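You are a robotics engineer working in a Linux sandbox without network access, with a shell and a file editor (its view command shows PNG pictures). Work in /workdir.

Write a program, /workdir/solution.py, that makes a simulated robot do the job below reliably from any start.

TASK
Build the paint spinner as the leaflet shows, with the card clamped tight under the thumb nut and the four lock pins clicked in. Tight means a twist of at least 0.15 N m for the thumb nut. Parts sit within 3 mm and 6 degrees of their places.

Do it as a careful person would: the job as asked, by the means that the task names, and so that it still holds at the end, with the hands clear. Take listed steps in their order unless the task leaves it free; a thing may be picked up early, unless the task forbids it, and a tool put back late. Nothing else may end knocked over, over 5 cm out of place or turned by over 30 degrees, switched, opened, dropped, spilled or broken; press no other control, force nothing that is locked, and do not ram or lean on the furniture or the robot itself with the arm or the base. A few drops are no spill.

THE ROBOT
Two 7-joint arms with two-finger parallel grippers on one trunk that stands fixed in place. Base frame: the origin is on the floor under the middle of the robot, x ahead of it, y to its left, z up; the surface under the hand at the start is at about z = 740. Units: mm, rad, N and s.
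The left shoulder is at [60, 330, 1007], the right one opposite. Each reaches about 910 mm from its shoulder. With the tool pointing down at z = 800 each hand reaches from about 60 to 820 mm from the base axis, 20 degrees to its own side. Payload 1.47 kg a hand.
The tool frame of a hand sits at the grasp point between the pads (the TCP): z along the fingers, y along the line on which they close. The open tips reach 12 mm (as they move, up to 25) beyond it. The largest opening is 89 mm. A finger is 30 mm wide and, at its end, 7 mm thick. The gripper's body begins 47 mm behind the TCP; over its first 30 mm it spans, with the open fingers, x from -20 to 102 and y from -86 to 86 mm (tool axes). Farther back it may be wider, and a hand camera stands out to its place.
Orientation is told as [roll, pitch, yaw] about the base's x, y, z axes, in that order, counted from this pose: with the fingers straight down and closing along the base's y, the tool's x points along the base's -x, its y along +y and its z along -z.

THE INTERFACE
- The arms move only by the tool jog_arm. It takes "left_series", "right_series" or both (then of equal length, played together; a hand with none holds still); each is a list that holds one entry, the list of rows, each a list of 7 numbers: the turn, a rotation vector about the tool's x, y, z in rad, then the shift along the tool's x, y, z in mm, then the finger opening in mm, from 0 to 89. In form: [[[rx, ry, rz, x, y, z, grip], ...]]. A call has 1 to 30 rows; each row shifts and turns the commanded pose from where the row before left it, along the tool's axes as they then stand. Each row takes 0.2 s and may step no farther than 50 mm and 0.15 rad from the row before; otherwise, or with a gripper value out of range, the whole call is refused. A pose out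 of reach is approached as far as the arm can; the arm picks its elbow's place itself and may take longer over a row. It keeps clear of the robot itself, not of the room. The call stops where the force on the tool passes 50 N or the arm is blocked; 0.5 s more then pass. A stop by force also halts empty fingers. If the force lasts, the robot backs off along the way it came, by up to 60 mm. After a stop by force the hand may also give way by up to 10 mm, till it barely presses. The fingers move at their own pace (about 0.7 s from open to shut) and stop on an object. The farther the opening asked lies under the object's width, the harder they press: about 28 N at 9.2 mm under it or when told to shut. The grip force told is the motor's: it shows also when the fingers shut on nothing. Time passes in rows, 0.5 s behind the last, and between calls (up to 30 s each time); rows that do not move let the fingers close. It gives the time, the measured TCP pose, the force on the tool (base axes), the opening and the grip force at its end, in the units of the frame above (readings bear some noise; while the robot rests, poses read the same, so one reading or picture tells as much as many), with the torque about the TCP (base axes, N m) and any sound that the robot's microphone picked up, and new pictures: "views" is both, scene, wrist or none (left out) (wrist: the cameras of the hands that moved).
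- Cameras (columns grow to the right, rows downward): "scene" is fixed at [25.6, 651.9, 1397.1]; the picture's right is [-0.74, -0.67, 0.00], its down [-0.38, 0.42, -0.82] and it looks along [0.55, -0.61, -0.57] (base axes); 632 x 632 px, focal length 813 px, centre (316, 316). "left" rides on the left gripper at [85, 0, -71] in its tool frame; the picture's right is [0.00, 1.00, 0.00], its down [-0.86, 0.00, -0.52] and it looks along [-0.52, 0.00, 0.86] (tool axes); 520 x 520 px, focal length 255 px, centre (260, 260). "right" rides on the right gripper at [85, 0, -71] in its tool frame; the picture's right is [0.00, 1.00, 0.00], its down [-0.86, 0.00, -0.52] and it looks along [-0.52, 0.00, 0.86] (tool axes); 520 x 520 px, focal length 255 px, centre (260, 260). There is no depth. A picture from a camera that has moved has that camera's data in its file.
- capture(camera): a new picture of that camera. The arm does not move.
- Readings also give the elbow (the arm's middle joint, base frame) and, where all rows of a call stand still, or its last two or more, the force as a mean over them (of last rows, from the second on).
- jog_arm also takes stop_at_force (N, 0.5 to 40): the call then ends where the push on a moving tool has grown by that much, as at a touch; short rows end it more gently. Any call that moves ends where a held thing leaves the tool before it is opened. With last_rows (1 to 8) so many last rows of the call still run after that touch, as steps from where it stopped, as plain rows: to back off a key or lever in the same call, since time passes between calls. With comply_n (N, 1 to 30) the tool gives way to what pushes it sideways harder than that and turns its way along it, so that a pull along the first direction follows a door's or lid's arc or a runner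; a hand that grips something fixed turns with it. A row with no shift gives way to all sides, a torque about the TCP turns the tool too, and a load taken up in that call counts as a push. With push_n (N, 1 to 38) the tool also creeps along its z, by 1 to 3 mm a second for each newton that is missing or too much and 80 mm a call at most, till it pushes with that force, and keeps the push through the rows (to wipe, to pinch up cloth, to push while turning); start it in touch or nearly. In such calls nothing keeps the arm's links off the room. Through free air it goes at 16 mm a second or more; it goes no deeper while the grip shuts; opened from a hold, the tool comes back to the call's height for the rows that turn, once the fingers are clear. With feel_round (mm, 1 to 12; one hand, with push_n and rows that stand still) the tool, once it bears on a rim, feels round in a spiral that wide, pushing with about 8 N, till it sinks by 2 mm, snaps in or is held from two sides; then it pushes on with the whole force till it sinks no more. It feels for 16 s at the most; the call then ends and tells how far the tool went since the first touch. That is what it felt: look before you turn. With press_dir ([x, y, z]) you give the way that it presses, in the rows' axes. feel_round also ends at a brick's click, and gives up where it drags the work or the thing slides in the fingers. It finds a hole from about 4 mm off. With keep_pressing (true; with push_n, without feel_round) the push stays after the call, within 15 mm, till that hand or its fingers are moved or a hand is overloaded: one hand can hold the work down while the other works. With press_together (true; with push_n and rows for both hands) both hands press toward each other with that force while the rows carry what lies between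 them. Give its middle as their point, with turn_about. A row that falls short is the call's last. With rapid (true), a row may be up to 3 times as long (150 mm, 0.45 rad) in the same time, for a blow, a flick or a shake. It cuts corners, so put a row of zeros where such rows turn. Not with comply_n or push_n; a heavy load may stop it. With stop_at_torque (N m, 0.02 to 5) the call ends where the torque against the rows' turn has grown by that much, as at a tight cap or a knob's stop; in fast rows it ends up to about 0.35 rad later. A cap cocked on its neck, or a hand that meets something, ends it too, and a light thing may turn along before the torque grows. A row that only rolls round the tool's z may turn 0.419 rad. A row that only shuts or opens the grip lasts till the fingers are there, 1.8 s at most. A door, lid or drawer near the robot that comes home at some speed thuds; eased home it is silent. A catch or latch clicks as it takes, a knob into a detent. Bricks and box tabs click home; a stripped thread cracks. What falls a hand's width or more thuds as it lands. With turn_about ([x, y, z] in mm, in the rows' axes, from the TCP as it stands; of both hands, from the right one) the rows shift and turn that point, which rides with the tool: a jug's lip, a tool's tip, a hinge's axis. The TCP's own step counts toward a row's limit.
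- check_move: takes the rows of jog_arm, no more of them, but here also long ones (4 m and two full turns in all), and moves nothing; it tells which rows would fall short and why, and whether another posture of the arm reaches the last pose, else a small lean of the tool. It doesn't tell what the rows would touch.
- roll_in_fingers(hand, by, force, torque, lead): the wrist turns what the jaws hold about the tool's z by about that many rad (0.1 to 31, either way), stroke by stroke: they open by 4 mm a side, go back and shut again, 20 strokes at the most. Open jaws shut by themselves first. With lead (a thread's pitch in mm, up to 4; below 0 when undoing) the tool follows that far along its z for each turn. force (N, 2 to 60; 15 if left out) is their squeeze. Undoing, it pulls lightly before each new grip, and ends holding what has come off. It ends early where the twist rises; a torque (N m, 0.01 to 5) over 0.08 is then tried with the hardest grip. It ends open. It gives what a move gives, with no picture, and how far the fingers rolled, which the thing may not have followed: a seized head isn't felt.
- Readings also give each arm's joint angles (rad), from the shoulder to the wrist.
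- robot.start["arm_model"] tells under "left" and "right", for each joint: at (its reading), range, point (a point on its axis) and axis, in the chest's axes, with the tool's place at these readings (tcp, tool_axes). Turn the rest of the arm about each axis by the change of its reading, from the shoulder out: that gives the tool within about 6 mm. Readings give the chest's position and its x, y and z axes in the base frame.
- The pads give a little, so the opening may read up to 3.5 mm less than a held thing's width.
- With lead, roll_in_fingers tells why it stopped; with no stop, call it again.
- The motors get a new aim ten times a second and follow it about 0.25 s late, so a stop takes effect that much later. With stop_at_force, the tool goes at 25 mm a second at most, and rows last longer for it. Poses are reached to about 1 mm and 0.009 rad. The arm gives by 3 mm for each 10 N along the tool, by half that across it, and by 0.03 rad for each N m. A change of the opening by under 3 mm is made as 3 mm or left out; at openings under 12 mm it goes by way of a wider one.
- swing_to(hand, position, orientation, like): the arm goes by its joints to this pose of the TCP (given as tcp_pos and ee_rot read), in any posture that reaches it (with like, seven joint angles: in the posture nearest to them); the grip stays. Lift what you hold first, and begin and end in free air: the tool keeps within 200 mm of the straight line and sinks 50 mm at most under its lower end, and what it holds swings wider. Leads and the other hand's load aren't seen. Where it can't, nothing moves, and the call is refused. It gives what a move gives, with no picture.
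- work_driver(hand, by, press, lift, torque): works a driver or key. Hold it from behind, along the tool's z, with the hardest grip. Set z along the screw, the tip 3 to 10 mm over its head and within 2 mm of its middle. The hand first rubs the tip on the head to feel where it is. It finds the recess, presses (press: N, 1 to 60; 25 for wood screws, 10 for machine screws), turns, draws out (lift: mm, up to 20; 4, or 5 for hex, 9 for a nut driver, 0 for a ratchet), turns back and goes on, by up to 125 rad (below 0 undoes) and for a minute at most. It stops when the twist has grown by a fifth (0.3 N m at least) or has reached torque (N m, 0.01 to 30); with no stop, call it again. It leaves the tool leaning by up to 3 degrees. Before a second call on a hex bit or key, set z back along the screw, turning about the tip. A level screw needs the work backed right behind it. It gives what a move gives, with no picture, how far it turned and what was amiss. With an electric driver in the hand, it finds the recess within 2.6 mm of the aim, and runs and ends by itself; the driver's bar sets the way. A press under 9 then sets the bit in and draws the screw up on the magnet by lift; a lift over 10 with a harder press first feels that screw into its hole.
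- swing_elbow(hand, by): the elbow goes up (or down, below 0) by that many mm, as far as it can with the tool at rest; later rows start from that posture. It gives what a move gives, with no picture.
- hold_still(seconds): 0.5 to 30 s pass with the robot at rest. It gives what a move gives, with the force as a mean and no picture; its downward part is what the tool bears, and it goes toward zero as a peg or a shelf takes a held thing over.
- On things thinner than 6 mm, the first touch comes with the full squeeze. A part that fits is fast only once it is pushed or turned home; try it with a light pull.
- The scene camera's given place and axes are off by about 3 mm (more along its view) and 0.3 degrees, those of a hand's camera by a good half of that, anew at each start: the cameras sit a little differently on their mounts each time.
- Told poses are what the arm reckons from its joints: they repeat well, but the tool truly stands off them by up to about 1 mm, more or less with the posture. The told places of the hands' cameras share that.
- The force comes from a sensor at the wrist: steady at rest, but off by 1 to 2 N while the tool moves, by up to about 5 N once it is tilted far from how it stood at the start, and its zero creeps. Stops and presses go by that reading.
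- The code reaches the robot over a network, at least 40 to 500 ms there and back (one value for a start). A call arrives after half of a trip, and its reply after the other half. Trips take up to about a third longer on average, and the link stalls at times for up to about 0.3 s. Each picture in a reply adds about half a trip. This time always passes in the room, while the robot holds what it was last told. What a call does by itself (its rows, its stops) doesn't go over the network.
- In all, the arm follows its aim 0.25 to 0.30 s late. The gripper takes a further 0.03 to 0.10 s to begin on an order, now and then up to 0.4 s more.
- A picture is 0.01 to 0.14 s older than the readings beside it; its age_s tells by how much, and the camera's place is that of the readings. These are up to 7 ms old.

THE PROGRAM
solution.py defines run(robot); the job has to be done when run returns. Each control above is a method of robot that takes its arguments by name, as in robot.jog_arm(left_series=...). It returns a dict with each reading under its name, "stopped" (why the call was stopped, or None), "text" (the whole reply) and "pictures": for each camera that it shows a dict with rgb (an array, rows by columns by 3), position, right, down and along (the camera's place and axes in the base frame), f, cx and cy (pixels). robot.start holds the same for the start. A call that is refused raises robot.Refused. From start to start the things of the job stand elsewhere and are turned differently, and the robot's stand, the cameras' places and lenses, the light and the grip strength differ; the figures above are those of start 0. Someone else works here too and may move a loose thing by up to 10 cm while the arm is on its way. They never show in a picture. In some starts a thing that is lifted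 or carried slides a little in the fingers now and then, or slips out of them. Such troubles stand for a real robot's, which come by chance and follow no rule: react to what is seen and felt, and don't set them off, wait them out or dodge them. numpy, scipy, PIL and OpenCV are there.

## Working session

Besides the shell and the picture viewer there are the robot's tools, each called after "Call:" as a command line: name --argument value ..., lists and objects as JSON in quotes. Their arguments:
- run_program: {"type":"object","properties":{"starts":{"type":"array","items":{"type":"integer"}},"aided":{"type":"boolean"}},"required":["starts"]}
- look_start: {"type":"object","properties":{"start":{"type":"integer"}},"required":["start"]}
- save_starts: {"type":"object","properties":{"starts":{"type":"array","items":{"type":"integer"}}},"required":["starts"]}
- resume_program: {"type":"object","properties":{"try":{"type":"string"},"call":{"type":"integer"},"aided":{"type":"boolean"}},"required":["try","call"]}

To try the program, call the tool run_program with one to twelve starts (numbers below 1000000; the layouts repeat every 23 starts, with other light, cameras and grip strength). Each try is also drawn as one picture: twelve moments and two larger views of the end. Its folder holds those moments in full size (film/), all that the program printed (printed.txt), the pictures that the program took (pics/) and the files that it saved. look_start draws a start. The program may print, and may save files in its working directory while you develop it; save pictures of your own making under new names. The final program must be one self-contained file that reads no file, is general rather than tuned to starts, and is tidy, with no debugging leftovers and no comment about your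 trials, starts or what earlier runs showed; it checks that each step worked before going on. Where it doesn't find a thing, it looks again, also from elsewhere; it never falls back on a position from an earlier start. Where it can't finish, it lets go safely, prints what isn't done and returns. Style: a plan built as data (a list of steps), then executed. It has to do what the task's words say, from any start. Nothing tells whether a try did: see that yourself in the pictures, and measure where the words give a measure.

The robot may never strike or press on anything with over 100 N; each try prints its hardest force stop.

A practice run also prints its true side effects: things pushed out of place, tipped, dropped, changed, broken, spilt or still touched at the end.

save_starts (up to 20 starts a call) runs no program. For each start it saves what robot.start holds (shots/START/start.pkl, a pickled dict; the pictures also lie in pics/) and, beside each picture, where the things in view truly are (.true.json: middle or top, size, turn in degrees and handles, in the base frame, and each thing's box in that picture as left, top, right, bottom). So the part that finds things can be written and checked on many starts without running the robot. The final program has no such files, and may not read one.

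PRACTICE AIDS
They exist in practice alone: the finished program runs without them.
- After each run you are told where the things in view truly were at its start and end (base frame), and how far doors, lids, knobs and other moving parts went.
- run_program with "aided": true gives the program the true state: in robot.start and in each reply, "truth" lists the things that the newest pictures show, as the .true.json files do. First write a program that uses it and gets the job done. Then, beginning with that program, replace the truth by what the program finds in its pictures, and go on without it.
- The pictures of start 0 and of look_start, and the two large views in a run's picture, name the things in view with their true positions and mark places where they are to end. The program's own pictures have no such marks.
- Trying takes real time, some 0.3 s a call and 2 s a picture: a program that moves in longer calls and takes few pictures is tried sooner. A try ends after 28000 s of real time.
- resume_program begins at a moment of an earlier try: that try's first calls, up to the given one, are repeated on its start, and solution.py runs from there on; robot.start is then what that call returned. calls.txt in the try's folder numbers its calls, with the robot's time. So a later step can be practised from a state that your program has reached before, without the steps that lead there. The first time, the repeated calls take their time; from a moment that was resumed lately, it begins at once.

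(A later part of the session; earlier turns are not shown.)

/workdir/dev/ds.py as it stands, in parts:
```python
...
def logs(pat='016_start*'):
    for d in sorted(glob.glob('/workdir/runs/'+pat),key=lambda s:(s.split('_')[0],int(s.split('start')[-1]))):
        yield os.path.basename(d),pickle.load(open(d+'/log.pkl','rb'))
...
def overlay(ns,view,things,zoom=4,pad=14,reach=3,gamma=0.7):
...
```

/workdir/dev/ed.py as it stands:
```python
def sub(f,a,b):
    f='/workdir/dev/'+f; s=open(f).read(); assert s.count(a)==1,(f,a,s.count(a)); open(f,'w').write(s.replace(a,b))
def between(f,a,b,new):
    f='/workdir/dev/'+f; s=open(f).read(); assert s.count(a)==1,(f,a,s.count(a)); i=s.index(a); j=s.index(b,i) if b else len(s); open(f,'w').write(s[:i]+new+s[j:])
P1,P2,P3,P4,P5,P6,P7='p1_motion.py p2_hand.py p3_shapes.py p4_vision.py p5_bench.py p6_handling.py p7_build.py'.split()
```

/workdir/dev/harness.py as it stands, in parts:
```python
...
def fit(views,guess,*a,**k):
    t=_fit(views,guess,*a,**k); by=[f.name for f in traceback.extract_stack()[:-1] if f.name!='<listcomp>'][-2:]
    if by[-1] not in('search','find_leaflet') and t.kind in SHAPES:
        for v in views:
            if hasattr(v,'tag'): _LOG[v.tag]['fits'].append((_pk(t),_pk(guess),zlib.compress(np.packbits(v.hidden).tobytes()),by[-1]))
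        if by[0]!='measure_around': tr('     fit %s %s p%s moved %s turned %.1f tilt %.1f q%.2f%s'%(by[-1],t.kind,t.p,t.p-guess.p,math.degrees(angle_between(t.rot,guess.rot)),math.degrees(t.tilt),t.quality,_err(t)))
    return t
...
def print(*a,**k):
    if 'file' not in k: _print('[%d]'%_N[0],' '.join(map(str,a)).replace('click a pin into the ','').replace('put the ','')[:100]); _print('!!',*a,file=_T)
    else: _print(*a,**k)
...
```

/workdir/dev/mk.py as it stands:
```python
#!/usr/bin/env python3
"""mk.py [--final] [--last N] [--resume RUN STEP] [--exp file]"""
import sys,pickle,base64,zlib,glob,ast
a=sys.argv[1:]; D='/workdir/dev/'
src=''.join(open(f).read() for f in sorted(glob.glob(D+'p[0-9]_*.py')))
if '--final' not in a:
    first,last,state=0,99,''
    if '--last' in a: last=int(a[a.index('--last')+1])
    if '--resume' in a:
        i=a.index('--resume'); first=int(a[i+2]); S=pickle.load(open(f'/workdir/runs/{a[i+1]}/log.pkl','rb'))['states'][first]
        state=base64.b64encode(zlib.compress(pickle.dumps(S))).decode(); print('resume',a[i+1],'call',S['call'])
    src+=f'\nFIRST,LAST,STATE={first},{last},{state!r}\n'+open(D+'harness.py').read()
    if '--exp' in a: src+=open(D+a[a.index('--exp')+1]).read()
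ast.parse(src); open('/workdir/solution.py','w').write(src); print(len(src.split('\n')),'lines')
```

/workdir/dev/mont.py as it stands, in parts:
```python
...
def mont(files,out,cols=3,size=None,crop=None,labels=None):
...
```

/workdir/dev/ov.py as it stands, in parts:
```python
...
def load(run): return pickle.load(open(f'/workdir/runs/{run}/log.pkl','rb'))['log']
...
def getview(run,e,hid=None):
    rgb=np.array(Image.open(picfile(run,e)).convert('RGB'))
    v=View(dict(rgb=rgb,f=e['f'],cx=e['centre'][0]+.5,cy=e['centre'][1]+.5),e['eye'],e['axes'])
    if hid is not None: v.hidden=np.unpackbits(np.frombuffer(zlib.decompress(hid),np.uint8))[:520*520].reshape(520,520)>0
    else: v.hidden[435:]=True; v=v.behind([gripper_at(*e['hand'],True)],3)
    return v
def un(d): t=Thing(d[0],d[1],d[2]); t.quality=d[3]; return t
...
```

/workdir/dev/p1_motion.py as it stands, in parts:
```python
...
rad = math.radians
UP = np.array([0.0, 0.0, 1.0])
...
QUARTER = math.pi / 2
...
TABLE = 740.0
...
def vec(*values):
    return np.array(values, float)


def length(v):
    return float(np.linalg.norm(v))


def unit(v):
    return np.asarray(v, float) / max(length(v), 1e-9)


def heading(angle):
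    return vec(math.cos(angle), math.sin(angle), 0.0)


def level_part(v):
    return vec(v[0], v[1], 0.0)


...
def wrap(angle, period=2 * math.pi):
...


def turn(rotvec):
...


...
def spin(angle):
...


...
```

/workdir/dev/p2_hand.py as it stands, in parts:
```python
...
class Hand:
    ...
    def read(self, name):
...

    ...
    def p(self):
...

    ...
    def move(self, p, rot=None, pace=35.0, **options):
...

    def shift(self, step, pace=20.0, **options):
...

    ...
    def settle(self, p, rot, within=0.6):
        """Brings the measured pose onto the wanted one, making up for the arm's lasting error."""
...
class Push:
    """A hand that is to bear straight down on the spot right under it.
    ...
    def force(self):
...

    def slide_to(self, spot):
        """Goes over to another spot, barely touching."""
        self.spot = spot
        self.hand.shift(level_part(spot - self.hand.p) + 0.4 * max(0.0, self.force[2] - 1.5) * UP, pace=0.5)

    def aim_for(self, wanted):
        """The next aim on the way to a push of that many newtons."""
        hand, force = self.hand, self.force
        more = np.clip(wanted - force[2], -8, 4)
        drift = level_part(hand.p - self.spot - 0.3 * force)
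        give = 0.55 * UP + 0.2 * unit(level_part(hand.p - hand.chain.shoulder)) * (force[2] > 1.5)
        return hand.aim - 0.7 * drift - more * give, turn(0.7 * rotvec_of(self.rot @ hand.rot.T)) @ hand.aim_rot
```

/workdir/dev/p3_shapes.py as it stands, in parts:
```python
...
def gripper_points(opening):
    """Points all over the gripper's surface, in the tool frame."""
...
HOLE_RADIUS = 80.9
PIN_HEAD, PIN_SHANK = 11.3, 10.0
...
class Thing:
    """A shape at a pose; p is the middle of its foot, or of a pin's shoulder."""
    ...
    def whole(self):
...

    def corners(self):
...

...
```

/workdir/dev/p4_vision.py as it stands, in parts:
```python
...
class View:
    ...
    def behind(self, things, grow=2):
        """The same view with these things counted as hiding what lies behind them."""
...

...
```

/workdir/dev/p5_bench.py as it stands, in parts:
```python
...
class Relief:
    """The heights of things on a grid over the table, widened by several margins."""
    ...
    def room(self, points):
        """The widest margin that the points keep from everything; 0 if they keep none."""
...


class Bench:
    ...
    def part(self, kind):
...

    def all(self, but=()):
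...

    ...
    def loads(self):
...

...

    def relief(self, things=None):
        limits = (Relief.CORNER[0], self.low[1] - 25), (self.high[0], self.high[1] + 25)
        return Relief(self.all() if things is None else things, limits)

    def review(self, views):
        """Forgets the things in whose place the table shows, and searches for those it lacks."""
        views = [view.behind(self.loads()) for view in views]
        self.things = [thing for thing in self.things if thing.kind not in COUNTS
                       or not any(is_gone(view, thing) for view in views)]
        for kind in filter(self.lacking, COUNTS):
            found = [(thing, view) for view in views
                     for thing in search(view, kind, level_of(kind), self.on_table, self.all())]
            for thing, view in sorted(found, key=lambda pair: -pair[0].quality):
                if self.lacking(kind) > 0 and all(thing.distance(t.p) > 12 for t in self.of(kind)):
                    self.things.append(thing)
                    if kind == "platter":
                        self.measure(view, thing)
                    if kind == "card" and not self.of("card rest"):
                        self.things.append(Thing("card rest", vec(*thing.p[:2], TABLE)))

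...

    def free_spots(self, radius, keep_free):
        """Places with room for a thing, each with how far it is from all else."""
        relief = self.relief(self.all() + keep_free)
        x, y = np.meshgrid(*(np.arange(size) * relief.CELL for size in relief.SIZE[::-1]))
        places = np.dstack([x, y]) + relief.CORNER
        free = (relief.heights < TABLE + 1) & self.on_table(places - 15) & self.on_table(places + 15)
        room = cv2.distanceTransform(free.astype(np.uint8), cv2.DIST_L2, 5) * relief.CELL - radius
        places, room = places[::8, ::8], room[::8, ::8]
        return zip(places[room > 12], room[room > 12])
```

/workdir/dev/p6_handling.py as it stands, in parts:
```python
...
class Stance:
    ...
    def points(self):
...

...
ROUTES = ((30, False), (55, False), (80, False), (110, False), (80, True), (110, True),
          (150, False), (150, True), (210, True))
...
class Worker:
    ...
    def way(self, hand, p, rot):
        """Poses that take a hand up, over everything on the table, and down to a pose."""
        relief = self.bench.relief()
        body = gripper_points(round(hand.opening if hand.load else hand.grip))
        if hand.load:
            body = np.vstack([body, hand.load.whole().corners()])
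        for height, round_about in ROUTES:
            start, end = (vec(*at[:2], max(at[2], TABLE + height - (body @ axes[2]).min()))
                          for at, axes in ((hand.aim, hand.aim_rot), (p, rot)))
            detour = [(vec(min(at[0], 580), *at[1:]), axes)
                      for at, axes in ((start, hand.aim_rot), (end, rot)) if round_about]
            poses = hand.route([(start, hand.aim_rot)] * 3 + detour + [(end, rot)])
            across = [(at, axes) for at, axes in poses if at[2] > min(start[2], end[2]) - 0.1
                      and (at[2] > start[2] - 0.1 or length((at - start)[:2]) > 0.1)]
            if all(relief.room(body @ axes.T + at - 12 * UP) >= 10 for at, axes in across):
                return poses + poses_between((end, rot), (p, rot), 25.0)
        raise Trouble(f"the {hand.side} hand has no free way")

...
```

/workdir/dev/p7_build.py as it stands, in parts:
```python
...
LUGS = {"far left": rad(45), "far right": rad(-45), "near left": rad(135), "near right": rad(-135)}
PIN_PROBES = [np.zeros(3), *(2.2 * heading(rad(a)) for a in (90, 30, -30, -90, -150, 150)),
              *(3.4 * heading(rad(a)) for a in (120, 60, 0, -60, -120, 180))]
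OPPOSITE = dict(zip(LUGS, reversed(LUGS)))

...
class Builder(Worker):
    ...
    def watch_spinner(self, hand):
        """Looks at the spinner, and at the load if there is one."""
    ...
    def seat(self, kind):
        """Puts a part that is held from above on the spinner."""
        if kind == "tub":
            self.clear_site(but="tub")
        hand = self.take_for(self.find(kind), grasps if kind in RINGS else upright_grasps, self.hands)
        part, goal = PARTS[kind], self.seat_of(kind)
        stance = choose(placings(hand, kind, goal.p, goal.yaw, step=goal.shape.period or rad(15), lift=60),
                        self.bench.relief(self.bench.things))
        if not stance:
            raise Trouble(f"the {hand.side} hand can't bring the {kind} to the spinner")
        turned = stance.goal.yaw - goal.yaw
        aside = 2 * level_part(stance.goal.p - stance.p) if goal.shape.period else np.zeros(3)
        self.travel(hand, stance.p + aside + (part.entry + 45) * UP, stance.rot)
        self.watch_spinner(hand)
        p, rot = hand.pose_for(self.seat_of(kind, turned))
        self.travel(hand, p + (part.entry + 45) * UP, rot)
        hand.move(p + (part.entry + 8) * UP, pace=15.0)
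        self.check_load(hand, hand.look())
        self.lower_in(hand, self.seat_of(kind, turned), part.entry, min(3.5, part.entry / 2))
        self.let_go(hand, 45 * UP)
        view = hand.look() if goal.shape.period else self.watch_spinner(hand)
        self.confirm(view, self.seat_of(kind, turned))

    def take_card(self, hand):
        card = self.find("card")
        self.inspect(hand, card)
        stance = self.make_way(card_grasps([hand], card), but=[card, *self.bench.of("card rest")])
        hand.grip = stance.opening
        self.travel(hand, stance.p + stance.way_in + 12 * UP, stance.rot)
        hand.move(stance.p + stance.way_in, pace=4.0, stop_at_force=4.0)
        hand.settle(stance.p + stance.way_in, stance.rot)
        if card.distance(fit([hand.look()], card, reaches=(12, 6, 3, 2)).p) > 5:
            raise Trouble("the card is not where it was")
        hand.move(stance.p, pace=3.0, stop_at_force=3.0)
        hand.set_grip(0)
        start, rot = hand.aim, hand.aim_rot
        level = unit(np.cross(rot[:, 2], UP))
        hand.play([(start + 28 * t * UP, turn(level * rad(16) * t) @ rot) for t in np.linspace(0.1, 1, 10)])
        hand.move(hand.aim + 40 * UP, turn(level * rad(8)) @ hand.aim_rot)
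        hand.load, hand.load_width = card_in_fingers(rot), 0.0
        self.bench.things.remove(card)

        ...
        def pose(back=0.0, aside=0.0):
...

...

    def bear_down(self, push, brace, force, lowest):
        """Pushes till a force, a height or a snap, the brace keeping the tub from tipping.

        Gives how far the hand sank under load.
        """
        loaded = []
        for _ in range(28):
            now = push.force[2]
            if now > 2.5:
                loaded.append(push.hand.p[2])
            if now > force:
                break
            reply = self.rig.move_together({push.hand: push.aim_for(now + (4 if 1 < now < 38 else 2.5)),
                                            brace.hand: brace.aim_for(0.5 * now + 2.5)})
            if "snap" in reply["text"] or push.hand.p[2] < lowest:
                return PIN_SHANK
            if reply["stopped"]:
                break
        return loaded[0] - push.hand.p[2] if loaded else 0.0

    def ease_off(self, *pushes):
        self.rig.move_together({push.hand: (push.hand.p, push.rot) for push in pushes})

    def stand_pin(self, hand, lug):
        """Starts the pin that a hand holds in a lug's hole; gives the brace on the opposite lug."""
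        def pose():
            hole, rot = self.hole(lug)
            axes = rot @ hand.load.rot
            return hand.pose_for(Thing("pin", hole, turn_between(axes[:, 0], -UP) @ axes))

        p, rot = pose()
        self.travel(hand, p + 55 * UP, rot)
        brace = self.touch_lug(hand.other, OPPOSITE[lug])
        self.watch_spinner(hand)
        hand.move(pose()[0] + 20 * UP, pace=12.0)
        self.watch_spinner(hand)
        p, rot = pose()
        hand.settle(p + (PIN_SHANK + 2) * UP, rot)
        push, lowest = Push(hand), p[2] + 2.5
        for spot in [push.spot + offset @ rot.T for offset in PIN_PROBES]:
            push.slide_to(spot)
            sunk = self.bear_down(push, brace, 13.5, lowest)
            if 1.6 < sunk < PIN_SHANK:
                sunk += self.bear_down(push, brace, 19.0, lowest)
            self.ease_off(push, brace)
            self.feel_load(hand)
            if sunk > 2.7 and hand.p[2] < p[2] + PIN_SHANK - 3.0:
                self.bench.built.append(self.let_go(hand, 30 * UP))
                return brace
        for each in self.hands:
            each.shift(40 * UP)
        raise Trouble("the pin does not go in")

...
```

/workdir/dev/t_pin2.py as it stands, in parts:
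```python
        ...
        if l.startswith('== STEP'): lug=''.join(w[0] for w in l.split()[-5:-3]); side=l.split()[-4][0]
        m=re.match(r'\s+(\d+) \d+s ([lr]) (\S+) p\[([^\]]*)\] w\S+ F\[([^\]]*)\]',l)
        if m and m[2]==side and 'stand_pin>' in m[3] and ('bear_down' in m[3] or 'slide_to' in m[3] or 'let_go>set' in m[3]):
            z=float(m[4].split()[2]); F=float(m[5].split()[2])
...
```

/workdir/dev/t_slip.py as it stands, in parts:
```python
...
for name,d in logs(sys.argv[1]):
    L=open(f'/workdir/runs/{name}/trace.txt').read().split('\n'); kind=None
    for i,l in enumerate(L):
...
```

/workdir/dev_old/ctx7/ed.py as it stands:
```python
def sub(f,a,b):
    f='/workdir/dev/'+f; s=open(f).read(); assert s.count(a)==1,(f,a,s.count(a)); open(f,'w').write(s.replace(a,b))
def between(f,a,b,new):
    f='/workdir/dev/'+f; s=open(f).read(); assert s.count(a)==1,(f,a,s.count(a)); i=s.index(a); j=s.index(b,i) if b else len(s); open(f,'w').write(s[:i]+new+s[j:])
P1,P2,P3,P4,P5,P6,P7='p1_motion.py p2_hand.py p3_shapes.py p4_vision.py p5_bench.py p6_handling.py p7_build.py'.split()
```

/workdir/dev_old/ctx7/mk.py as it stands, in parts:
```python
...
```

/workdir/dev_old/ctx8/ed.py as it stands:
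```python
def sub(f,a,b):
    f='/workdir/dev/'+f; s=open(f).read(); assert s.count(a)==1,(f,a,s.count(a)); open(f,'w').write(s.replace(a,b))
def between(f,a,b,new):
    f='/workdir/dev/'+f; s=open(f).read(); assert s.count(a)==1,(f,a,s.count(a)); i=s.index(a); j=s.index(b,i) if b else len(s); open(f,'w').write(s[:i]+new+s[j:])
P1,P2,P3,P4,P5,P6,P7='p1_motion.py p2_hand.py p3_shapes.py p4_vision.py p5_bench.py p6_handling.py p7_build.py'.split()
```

```bash
cd /workdir && cat > dev/t_mis4.py <<'E'
import sys,re; sys.path.insert(0,'/workdir/dev')
from ov import *
ims=[];lab=[]
LUG=[rad(a) for a in (45,-45,135,-135)]
def rel(v,col,tub,**k):
    t=fit([v.behind([col],grow=1)],tub,(2,2,0,0,0,0.03),(5,3,2,2))
    return t,np.r_[(t.p-col.p)[:2],math.degrees(wrap(t.yaw-col.yaw,QUARTER))]
for name,d in logs(sys.argv[1]):
    if 10 not in d['states'] or 9 not in d['states']: continue
    c0,c1=d['states'][9]['call'],d['states'][10]['call']
    es=[e for e in d['log'] if c0<e['call']<=c1]
    e=es[-1]; f=[x for x in e['fits'] if x[0][0]=='collar'][-1]; col=un(f[0]); v=getview(name,e,f[2])
    t,m=rel(v,col,Thing('tub',vec(*col.p[:2],TABLE+22),col.rot)); out='after %s q%.2f'%(np.round(m,1),t.quality)
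    if len(ims)<4: ims.append(overlay(ns,v,[t],450,pad=25)); lab.append(name)
    e=[x for x in es if x['by'][-1]=='seat'][0]; f=[x for x in e['fits'] if x[0][0]=='collar']; f=max(f,key=lambda x:x[0][3]); col=un(f[0]); v=getview(name,e,f[2])
    t,m=rel(v,col,Thing('tub',vec(*col.p[:2],TABLE+22),spin(col.yaw))); 
    tub0=[un(x) for x in d['states'][10]['built'] if x[0]=='tub'][0]
    out='above: tub moved %s %.1f q%.2f | '%(np.round((t.p-tub0.p)[:2],1),math.degrees(wrap(t.yaw-tub0.yaw,QUARTER)),t.quality)+out
    if len(ims)<4: ims.append(overlay(ns,v,[t],450,pad=25)); lab.append(name)
    ms=[]
    for e in [e for e in d['log'] if e['call']>=c1 and e['by'][-1]=='watch_spinner'][:3]:
        f=[x for x in e['fits'] if x[0][0]=='collar']
        if f: col=un(f[0][0]); ms.append(np.round(rel(getview(name,e,f[0][2]),col,Thing('tub',vec(*col.p[:2],TABLE+22),col.rot))[1],1))
    print(name,out,'| pins',*ms)
mont(ims,'/workdir/tmp/a.png',2,labels=lab)
E
python3 dev/t_mis4.py '03[5-8]_*'
```

```text
035_start7 above: tub moved [-0.4 -0.2] -0.2 q0.19 | after [ 1.   0.5 -0.3] q0.09 | pins [ 1.1  1.1 -0.3] [ 1.1  0.3 -0.4] [ 0.9  0.3 -0.2]
035_start12 above: tub moved [-0.5  0.4] -0.4 q0.20 | after [ 0.1 -0.4 -0.3] q0.09 | pins [-0.8 -0.2 -0.3] [-0.1 -0.4 -0.3] [-0.5 -0.4 -0.5]
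035_start16 above: tub moved [-0.5  0.3] -0.3 q0.14 | after [0. 0. 0.] q0.00 | pins [-1.1  0.8  0.5] [-0.5  0.1  0. ] [-0.6  0.2  0.2]
035_start18 above: tub moved [-0.2  0.2] 0.4 q0.26 | after [-0.6  0.3 -0.4] q0.10 | pins [-0.9  0.8 -0.5] [-0.6 -0.4 -0.3] [-1.  -0.3 -0.4]
035_start20 above: tub moved [-0.4  0.2] -0.4 q0.26 | after [ 0.6  0.2 -0.2] q0.09 | pins [-0.7  0.6  0. ] [ 0.9 -0.2 -0.4] [ 0.9 -0.4 -0.4]
036_start3 above: tub moved [-0.5  0.1] -0.3 q0.24 | after [-0.8 -0.  -0. ] q0.07 | pins [-1.   0.4  0.5] [-0.8 -0.3 -0.1] [-1.3 -0.2  0.3]
036_start8 above: tub moved [ 1.  -1.1] -0.1 q0.06 | after [0. 0. 0.] q0.00 | pins [-0.9  0.2  1.7] [-0.4 -0.3  1.6] [-0.5 -0.4  1.5]
036_start17 above: tub moved [0.1 0. ] 0.1 q0.16 | after [0. 0. 0.] q0.00 | pins
036_start21 above: tub moved [-0.3 -0.1] -0.4 q0.38 | after [ 0.1 -0.7 -0.5] q0.15 | pins [-0.9 -0.6  0. ] [-0.1 -0.9 -0.4] [-0.1 -0.9 -0.4]
038_start27 above: tub moved [-0.7  0. ] 0.4 q0.34 | after [-0.7 -0.2 -0.2] q0.14 | pins [-1.4 -0.   0.1] [-0.4 -0.8 -0.3] [-0.5 -0.6 -0.1]
038_start31 above: tub moved [-0.3  0.3] 0.0 q0.18 | after [ 0.3 -0.3  0.8] q0.11 | pins [-1.   0.5  1. ] [ 0.1 -0.7  0. ] [ 0.1 -0.6 -0.1]
038_start37 above: tub moved [0.1 0. ] -0.3 q0.23 | after [ 0.5  0.2 -0.1] q0.07 | pins [-0.4  0.2  0.6] [ 0.5 -0.4 -0. ] [ 0.5 -0.3 -0.2]
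038_start38 above: tub moved [-0.8 -0.4] -0.4 q0.23 | after [-0.4 -0.5 -0.1] q0.08 | pins [-1.6  0.1 -0.1] [-0.8 -0.7 -0.1] [-1.  -0.9 -0.4]
038_start40 above: tub moved [-0.2  0.6] -0.0 q0.13 | after [0. 0. 0.] q0.00 | pins [0.2 1.4 0.6] [0.5 1.  0.3] [0.6 0.9 0.2]
038_start42 above: tub moved [-2.3  0. ] 0.0 q0.00 | after [0. 0. 0.] q0.00 | pins [-1.8  0.7  0.3] [-1.  -0.3 -0.2] [-1.2 -0.1 -0.3]
038_start45 above: tub moved [ 0.3 -0.5] 0.3 q0.09 | after [0. 0. 0.] q0.00 | pins [-1.2  1.   0.1] [-0.4 -0.1 -0.1] [-0.7  0.   0.1]
```

View /workdir/tmp/a.png

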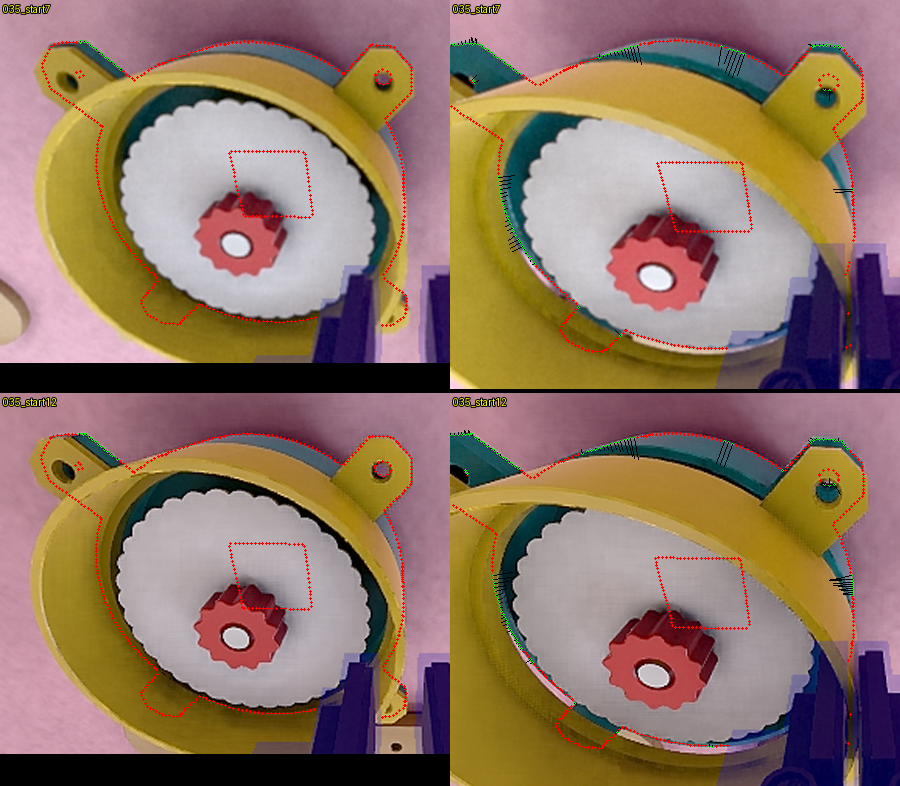

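```bash
cd /workdir && cat > dev/t_pin3.py <<'E'
import sys,re; sys.path.insert(0,'/workdir/dev')
from ov import *
LUGS={'fl':rad(45),'fr':rad(-45),'nl':rad(135),'nr':rad(-135)}
rows=[]
for name,d in logs(sys.argv[1]):
    T=open(f'/workdir/runs/{name}/trace.txt').read()
    for blk in T.split('== STEP')[1:]:
        h=blk.split('\n')[0].split()
        if 'click' not in h: continue
        lug=h[-5][0]+h[-4][0]; side=lug[1]; blk=blk.split('!! click')[0] if 'stand_pin>bear' in blk.split('!! click')[0] else blk
        S=[(int(m[1]),np.array(m[4].split(),float),np.array(m[5].split(),float),m[3]) for m in re.finditer(r'\s+(\d+) \d+s ([lr]) (\S+) p\[([^\]]*)\] w\S+ F\[([^\]]*)\]',blk) if m[2]==side and 'stand_pin>' in m[3] and ('bear_down' in m[3] or 'ease_off' in m[3])]
        if not S: continue
        S=S[:next(i for i,s in enumerate(S) if 'ease_off' in s[3] or i==len(S)-1)]
        if not S: continue
        es=[e for e in d['log'] if e['call']<S[0][0] and e['side']==side and e['by'][-1]=='watch_spinner']
        if not es: continue
        e=es[-1]; f=[x for x in e['fits'] if x[0][0]=='collar']; fp=[x for x in e['fits'] if x[0][0]=='pin']
        if not f or not fp: continue
        col=un(f[0][0]); pin=un(max(fp,key=lambda x:x[0][3]-0.01*length(x[0][1]-fp[0][1][1]))[0]); v=getview(name,e,f[0][2])
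        t=fit([v.behind([col],grow=1)],Thing('tub',vec(*col.p[:2],TABLE+22),col.rot),(2,2,0,0,0,0.03),(4,3,2,2))
        a=LUGS[lug]+wrap(col.yaw,QUARTER); a2=a+wrap(t.yaw-col.yaw,QUARTER)
        hole=col.p+HOLE_RADIUS*heading(a); m=t.p+HOLE_RADIUS*heading(a2)-hole
        ld=[s for s in S if s[2][2]-S[0][2][2]>2.0]
        if not ld: continue
        z0=ld[0][1][2]; hump=next((s for s in ld if s[1][2]<z0-1.9),None)
        pre=[s for s in ld if s[1][2]>=z0-1.9]
        off=np.mean([s[1] for s in pre],0)-e['hand'][0]+pin.p-hole
        F=np.mean([s[2] for s in pre],0)-S[0][2]
        R=np.array([heading(a),heading(a+QUARTER)])
        rows.append((lug,max(s[2][2] for s in pre) if hump else 30,R@off,R@m,R@(m-off),R@F,name))
for r in sorted(rows,key=lambda r:(r[0],r[1])): print(r[0],'%2.0f'%r[1],'aim-collar',np.round(r[2],1),'tub-collar',np.round(r[3],1),'tub-aim',np.round(r[4],1),'F',np.round(r[5],1),r[6][1:].replace('start',''))
E
python3 dev/t_pin3.py '03[3-8]_*' | sed 's/  */ /g' | awk '$1=="fl"||$1=="fr"||($2>7)||NR%4==0'
```

```text
(no output)
```

```bash
cd /workdir && grep -m2 "== STEP 10" runs/038_start40/trace.txt; sed -i "s/lug=h\[-5\]\[0\]+h\[-4\]\[0\]/lug=h[-5][0]+h[-4][0]/" dev/t_pin3.py; python3 dev/t_pin3.py '038_start40' 2>&1 | tail -5; grep -n "def logs" -A8 dev/ds.py
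```

```text
== STEP 10 click a pin into the far left lug (call 390)
5:def logs(pat='016_start*'):
6-    for d in sorted(glob.glob('/workdir/runs/'+pat),key=lambda s:(s.split('_')[0],int(s.split('start')[-1]))):
7-        yield os.path.basename(d),pickle.load(open(d+'/log.pkl','rb'))
8-def src(*parts):
9-    ns={}
10-    for p in parts: exec(compile(open(f'/workdir/dev/{p}.py').read(),p,'exec'),ns)
11-    return ns
12-def overlay(ns,view,things,zoom=4,pad=14,reach=3,gamma=0.7):
13-    cv2=ns['cv2']; uv=np.vstack([view.pixels(t.corners()) for t in things]); n=len(view.rgb)
```

```bash
cd /workdir && python3 - <<'E'
import sys,re; sys.path.insert(0,'/workdir/dev')
print(sys.argv)
s=open('/workdir/dev/t_pin3.py').read()
sys.argv=['x','038_start40']
s=s.replace("        if not S: continue\n        S=S[","        print(lug,len(S))\n        if not S: continue\n        S=S[").replace("if not f or not fp: continue","print(len(f),len(fp))\n        if not f or not fp: continue")
exec(s)
E
grep -m3 "stand_pin>bear_down" runs/038_start40/trace.txt
```

```text
['-']
fl 118
fr 12
nl 12
nr 12
   476 737s l stand_pin>bear_down>move_together p[ 567.5 -148.9  834.5] w13.7 F[-0.2 -0.7  1.1] T[ 0.17 -0.13  0.01] q[ 0.8  1.  -0.2  0.9  0.2  1.2  1.5] 
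   476 737s r stand_pin>bear_down>move_together p[ 443.8 -276.7  820.2] w0.0 F[2.4 1.1 2.3] T[-0.08  0.1  -0.02] q[-0.2 -0.   0.3  2.5  0.   0.6  2.2] 
   477 739s l stand_pin>bear_down>move_together p[ 567.6 -149.   833.7] w13.7 F[ 0.6 -0.7  1.4] T[ 0.1  -0.07  0.01] q[ 0.8  1.  -0.2  0.9  0.2  1.2  1.5] 
```

```bash
cd /workdir && sed -i "s/e\['side'\]==side/e['side'][0]==side/" dev/t_pin3.py; python3 dev/t_pin3.py '03[3-8]_*' | sed 's/  */ /g;s/\[ /[/g' | awk '$1=="fl"||$1=="fr"||($2>8)||NR%5==0' | sed 's/aim-collar/a/;s/tub-collar/m/;s/tub-aim/e/'
```

```text
fl 5 a [0.3 0.3] m [0.1 -0.8] e [-0.1 -1.1] F [1.5 -1.4] 38_37
fl 5 a [-0.3 0.2] m [-0.6 -0.6] e [-0.4 -0.8] F [0.5 -0.9] 35_12
fl 6 a [0. -0.2] m [-0.8 -0.2] e [-0.8 -0. ] F [-0.2 0.2] 38_27
fl 6 a [0.7 -0.3] m [-0.9 -0.1] e [-1.6 0.2] F [0.1 0.2] 35_18
fl 7 a [0.2 0.1] m [-0.5 -0.4] e [-0.7 -0.4] F [0.4 -1.2] 33_13
fl 7 a [0.5 -0.1] m [0.4 -1.5] e [-0.1 -1.4] F [1. -0.9] 35_20
fl 7 a [-0.3 -0.1] m [-0.3 -0.7] e [-0.1 -0.6] F [-0.4 0.5] 38_31
fl 8 a [-0.2 -0.1] m [-0.4 -0.4] e [-0.2 -0.3] F [-0.6 0.3] 33_10
fl 8 a [0.3 0.1] m [-0.5 0.7] e [-0.7 0.6] F [0.6 -0.9] 38_45
fl 9 a [0.3 -0.2] m [0.2 -0.7] e [-0. -0.5] F [-0. 0.3] 33_9
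fl 9 a [0.3 0. ] m [-1.4 -0.5] e [-1.6 -0.5] F [-0.2 -0.1] 38_38
fl 10 a [-0.4 -0.4] m [-0.7 -1.2] e [-0.4 -0.8] F [-1.5 -0.1] 36_21
fl 10 a [0.1 0.3] m [-1.7 -0.5] e [-1.8 -0.8] F [-0.3 -0.7] 33_14
fl 12 a [0.3 -0.1] m [0.2 -0.8] e [-0.1 -0.8] F [-0.5 -0.4] 33_15
fl 12 a [-0.1 -0.4] m [-0.3 0.9] e [-0.2 1.3] F [-0.4 -0.8] 35_16
fl 13 a [-0.1 0.3] m [0.1 -1.2] e [0.2 -1.5] F [0.4 -0.5] 33_7
fl 15 a [-0.3 -0.2] m [-1. 1.2] e [-0.7 1.4] F [-0.3 0.3] 36_3
fl 17 a [-0.2 0.2] m [-0.7 1.2] e [-0.5 1. ] F [0.3 -0.7] 33_1
fl 20 a [0. -0.4] m [0.9 -0.7] e [0.8 -0.3] F [-3. 0.8] 35_7
fl 24 a [0.3 -0.3] m [-0.7 2.2] e [-1. 2.5] F [0.1 0.1] 36_8
fl 30 a [-0.1 -0.6] m [1. 0.6] e [1.1 1.2] F [0.7 -0.4] 38_40
fl 30 a [0.3 0.1] m [-0.9 0.3] e [-1.2 0.3] F [0.8 -0.6] 38_42
fr 4 a [-0.2 0.1] m [-0.5 -0.3] e [-0.3 -0.5] F [0.6 0.1] 38_31
fr 5 a [-0.3 0.4] m [-0.3 0.2] e [0. -0.2] F [0.2 0.4] 33_13
fr 5 a [-0.1 -0.1] m [-0.3 0.3] e [-0.3 0.4] F [0.6 0.4] 36_8
fr 5 a [0. 0.3] m [-0.3 0.2] e [-0.3 -0.1] F [0.1 0.1] 33_1
fr 5 a [0.2 -0.4] m [-0.4 0.4] e [-0.6 0.8] F [-0.1 0.8] 35_20
fr 6 a [-0.1 0. ] m [-1. 0.2] e [-0.8 0.1] F [0.1 1.4] 38_45
fr 6 a [-0. -0.3] m [-0.4 0.5] e [-0.4 0.8] F [2.4 0.6] 33_7
fr 6 a [-0.4 -0.2] m [-0.5 -0.5] e [-0.2 -0.4] F [-0.4 -0.2] 38_27
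fr 6 a [-0.3 -0.4] m [-0.5 0.2] e [-0.3 0.7] F [-0.2 -0.2] 36_3
fr 7 a [0.2 0.3] m [-0.4 0.6] e [-0.5 0.3] F [0.6 0.5] 33_9
fr 7 a [-0.3 0.1] m [-0.4 0.4] e [-0.1 0.3] F [-0.3 1.1] 33_14
fr 7 a [-0.5 0. ] m [-0.4 0.9] e [0. 0.9] F [1.5 1. ] 38_40
fr 8 a [-0.2 -0.1] m [-0.9 -0.3] e [-0.8 -0.2] F [-0.4 0.5] 33_15
fr 8 a [-0. -0.5] m [-0.7 -0.6] e [-0.7 -0.1] F [0.8 -0.3] 33_10
fr 8 a [0.3 -0.1] m [-1.1 0.3] e [-1.4 0.4] F [0.5 0.6] 35_16
fr 8 a [0.3 -0.8] m [-0.1 0. ] e [-0.4 0.8] F [0.4 0.7] 38_37
fr 9 a [0. 0.4] m [-0.3 1. ] e [-0.3 0.6] F [0.1 -0.5] 35_7
fr 10 a [-0.1 -0.2] m [-0.1 -0.9] e [0. -0.7] F [-0.1 -0.5] 36_21
fr 10 a [-0. 0.1] m [-0.6 -1.3] e [-0.6 -1.4] F [0.4 0. ] 35_12
fr 12 a [0.4 0.2] m [-1.3 -0.9] e [-1.7 -1.1] F [0.6 0.1] 35_18
fr 12 a [-0. -0.5] m [-0.6 -1.1] e [-0.6 -0.5] F [-0.8 -0.3] 38_38
fr 30 a [0.4 -0.1] m [-1.7 -0.3] e [-2.1 -0.2] F [-0.1 -0.5] 38_42
nl 4 a [0.2 0.8] m [0.5 -0.2] e [0.3 -1. ] F [-0.8 -0.5] 33_10
nl 6 a [0.6 0.1] m [0.4 0.2] e [-0.2 0.1] F [-0.2 0. ] 33_13
nl 6 a [0.1 0.2] m [0.5 0.3] e [0.4 0.1] F [0.1 0.1] 35_16
nl 8 a [0.4 0.4] m [0.7 0.1] e [0.3 -0.3] F [-0.1 -0.2] 35_18
nl 9 a [0.2 -0.2] m [0.1 0.4] e [-0.1 0.6] F [-0.7 -0.8] 33_1
nl 9 a [0.1 0.5] m [0.2 0.6] e [0.2 0. ] F [0.8 0.2] 35_7
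nl 9 a [-0.2 0.3] m [0.7 0.7] e [0.8 0.4] F [1.2 0.7] 38_31
nl 9 a [-0.1 0.1] m [0.6 0.4] e [0.6 0.3] F [1. 0.4] 37_8
nl 10 a [0.3 -0.3] m [0.7 -0.4] e [0.4 -0.1] F [2.4 -0.4] 33_9
nl 10 a [0.2 0.4] m [0.2 0.4] e [0. 0.] F [0.5 0.4] 33_7
nr 5 a [-0.1 0.2] m [0.3 -0.3] e [0.4 -0.5] F [0. 0.1] 36_21
nr 6 a [-0.3 -0. ] m [0.2 -0.3] e [0.5 -0.3] F [-0.8 -0.2] 38_37
nr 7 a [0.3 0.3] m [0.5 -1.2] e [0.2 -1.4] F [1.2 -1.1] 33_10
nr 7 a [0.1 -0.2] m [0.1 -0.4] e [0. -0.1] F [1.5 -0.3] 37_8
```

```bash
cd /workdir/dev && cat > _e.py <<'E'
from ed import *
between(P2,'    def slide_to(self, spot):','    def aim_for(','''    def slide_to(self, spot):
        """Goes over to another spot, barely touching, as far as that is easy."""
        self.spot = spot
        for _ in range(4):
            if length((self.hand.p - spot)[:2]) < 0.6 or length(self.force[:2]) > 5:
                return
            self.hand.shift(level_part(spot - self.hand.p) + 0.4 * max(0.0, self.force[2] - 1.5) * UP)

''')
sub(P5,'''    def free_spots(''','''    def mismatch(self, view, hole):
        """How far the tub's hole lies aside of this hole of the collar."""
        collar = self.part("collar")
        tub = Thing("tub", vec(*collar.p[:2], self.part("tub").p[2]), collar.rot)
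        tub = fit([view.behind([collar, *self.loads()], grow=1)], tub, (2, 2, 0, 0, 0, 0.03), (4, 3, 2, 2))
        return level_part(tub.p + tub.rot @ collar.rot.T @ (hole - collar.p) - hole) * (tub.quality > 0.25)

    def free_spots(''')
between(P7,'''        self.watch_spinner(hand)
        p, rot = pose()
        hand.settle(p + (PIN_SHANK + 2) * UP, rot)''','            self.ease_off(push, brace)','''        view = self.watch_spinner(hand)
        p, rot = pose()
        aside = self.bench.mismatch(view, self.hole(lug)[0])
        hand.settle(p + unit(aside) * min(0.6 * length(aside), 0.7) + (PIN_SHANK + 2) * UP, rot, within=0.5)
        push, lowest = Push(hand), p[2] + 2.5
        for spot in [push.spot, *(p + aside + rot @ offset for offset in PIN_PROBES)]:
            push.slide_to(spot)
            sunk = self.bear_down(push, brace, 15.5, lowest)
            if 1.6 < sunk < PIN_SHANK:
                sunk += self.bear_down(push, brace, 19.0, lowest)
''')
between(P7,'PIN_PROBES = ','OPPOSITE = dict','''PIN_PROBES = [np.zeros(3), *(1.8 * heading(rad(angle)) for angle in (90, 0, -90, 180))]
''')
sub(P6,'''        relief = self.bench.relief()
        body = gripper_points(round(hand.opening if hand.load else hand.grip))
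        if hand.load:
            body = np.vstack([body, hand.load.whole().corners()])
        for height, round_about in ROUTES:
''','''        body = gripper_points(round(hand.opening if hand.load else hand.grip))
        if hand.load:
            body = np.vstack([body, hand.load.whole().corners()])
        relief = self.bench.relief(including=body @ hand.aim_rot.T + hand.aim)
        for margin, (height, round_about) in itertools.product((10, 3), ROUTES):
''')
sub(P6,'''            if all(relief.room(body @ axes.T + at - 12 * UP) >= 10 for at, axes in across):''','''            if all(relief.room(body @ axes.T + at - 12 * UP) >= margin for at, axes in across):''')
between(P5,'    def relief(self, things=None):','    def review(','''    def relief(self, things=None, including=None):
        """The relief over the table and a little beyond it, far enough to include some points."""
        low, high = vec(Relief.CORNER[0], self.low[1] - 25), self.high + (0, 25)
        if including is not None:
            low[1], high[1] = min(low[1], including[:, 1].min() - 8), max(high[1], including[:, 1].max() + 8)
        return Relief(self.all() if things is None else things, (low, high))

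''')
sub(P7,'''        hand.move(hand.aim + 40 * UP, turn(level * rad(8)) @ hand.aim_rot)
''','''        hand.move(hand.aim + 40 * UP + 25 * level_part(rot[:, 2]), turn(level * rad(8)) @ hand.aim_rot)
''')
E
python3 _e.py && python3 mk.py --resume 038_start24 6 --last 7; cd ..; awk '/== STEP 6/,/== end 6/' runs/038_start24/trace.txt | grep -E "take_card|!!" | sed 's/T\[[^]]*\]//;s/q\[[^]]*\]//;s/  */ /g' | cut -c1-120 | tail -14; python3 -c "
import pickle;S=pickle.load(open('/workdir/runs/038_start24/log.pkl','rb'))['states'][6];print(S['low'],S['high'],S['site'],[(t[0],t[1].round()) for t in S['things']])"
```

```text
resume 038_start24 call 163
2176 lines
 170 270s r take_card>travel>follow p[ 474.9 -338.5 782.2] w20.0 F[ 0.2 -0.4 0.8] 
 171 272s r _run_module_as_main>place_card>take_card p[ 474.8 -338.1 770.8] w20.0 F[ 0. -0.4 0.7] 
 fit take_card card p[ 511.46 -272.47 758. ] moved [-0.7 0.15 0. ] turned 0.0 tilt 0.0 q0.85 err [ 0.5 -0.5 -0.4] tilt0
 174 276s r _run_module_as_main>place_card>take_card p[ 485.7 -318.9 769.8] w20.0 F[-0.1 -0.3 0.5] 
 175 277s r place_card>take_card>set_grip p[ 486.1 -318.7 772.2] w9.5 F[-1.1 -0.3 5. ] 
 176 280s r _run_module_as_main>place_card>take_card p[ 485.3 -319.2 798.5] w1.5 F[ 0. -0.4 0.6] 
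 177 281s r _run_module_as_main>place_card>take_card p[ 485.1 -318.4 838.2] w1.5 F[-0.2 -0.1 0.2] 
!! put the card on the stud: the right hand has no free way
!! put the card on the stud: the right hand has no free way
!! put the card on the stud: the right hand has no free way
!! put the card on the stud: the right hand has no free way
!! put the card on the stud: the right hand has no free way
[ 380. -610.] [1050.  550.] [590. -50. 740.] [('leaflet', array([ 937., -208.,  740.])), ('collar', array([ 727., -357.,  740.])), ('card', array([ 512., -272.,  758.])), ('card rest', array([ 512., -272.,  740.])), ('pin holder', array([ 504., -100.,  740.])), ('platter rest', array([506.,  76., 740.])), ('nut', array([ 418., -256.,  740.])), ('pin', array([ 606., -472.,  747.])), ('pin', array([ 573., -415.,  747.])), ('pin', array([489.,   9., 747.])), ('pin', array([ 692., -504.,  747.]))]
```

```bash
cd /workdir/dev && cat > _e.py <<'E'
from ed import *
sub(P5,'''            low[1], high[1] = min(low[1], including[:, 1].min() - 8), max(high[1], including[:, 1].max() + 8)
''','''            low[1] = min(low[1], including[:, 1].min() - 13)
            high[1] = max(high[1], including[:, 1].max() + 13)
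''')
E
python3 _e.py; cd ..; grep -n "!!" runs/038_start32/trace.txt | cut -c1-140; cat dev/t_edge.py; cat dev/off.py; python3 dev/ov.py 038_start32 3 330 21:full 25:full 26:full 31:full 37:full 20:full
```

```text
55:!! stand the base there: the right hand was stopped: stopped in row 7 (right hand): the held thing left the tool; the commanded pose is n
137:!! put the bearing on the spindle: the left hand was stopped: stopped in row 8 (left hand): the held thing left the tool; the commanded 
160:!! put the bearing on the spindle: the left hand was stopped: stopped in row 11 (left hand): the held thing left the tool; the commanded
246:!! put the bearing on the spindle: the bearing is not to be seen
332:!! put the bearing on the spindle: the bearing is not to be seen
407:!! put the bearing on the spindle: the left hand was stopped: stopped in row 9 (left hand): the held thing left the tool; the commanded 
412:!! Not done: put the bearing on the spindle; put the platter on the bearing; put the card on the stud; put the thumb nut on the stud; ti
import sys; sys.path.insert(0,'/workdir/dev')
from ov import *
run='038_start32'; ims=[];lab=[]
for k,e in enumerate(load(run)):
    b=[t for t in e['truth'] or [] if t['name']=='thrust bearing']
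    if b and k>14: print(k,e['call'],e['by'][0],b[0]['centre'],b[0]['tilt'],b[0]['yaw'],end=' | ')
    if b and b[0]['tilt']>60 and len(ims)<16:
        v=getview(run,e); c=np.array(b[0]['centre']); uv=v.pixels(c); r=int(25*v.f/v.depth(c))
        if uv.min()>r and uv.max()<430-r:
            x,y=uv.astype(int); ims.append(cv2.resize(v.rgb[y-r:y+r,x-r:x+r].astype(np.uint8),(180,180),interpolation=cv2.INTER_CUBIC)); lab.append(str(k))
mont(ims,'/workdir/tmp/a.png',8,labels=lab)
"""offline builder from a saved state"""
import sys,pickle; sys.path.insert(0,'/workdir/dev')
from ds import *
ns=src('p1_motion','p2_hand','p3_shapes','p4_vision','p5_bench','p6_handling','p7_build'); globals().update(ns)
def _un(d):
    if d is None: return None
    t=Thing(d[0],d[1],d[2]); t.quality=d[3]; return t
def offline(run,step):
    S=pickle.load(open(f'/workdir/runs/{run}/log.pkl','rb'))['states'][step]
    class R: pass
    r=R(); r.start=dict(S['start'])
    for side,h in zip(SIDES,S['hands']):
        r.start[side+'_tcp_pos']=h['aim']; r.start[side+'_ee_rot']=Rotation.from_matrix(h['aim_rot']@FINGERS_DOWN).as_euler('xyz'); r.start[side+'_grip_width']=h['grip']
    b=Builder(r)
    b.bench.things=[_un(t) for t in S['things']]; b.bench.built=[_un(t) for t in S['built']]; b.bench.low,b.bench.high,b.site=S['low'],S['high'],S['site']
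    for h,d in zip(b.hands,S['hands']):
        h.__dict__.update(d); h.load=_un(d['load']); b.rig.reading[h.side+'_joint angles']=h.chain.posture(h.aim,h.aim_rot)[0]
    return b
```

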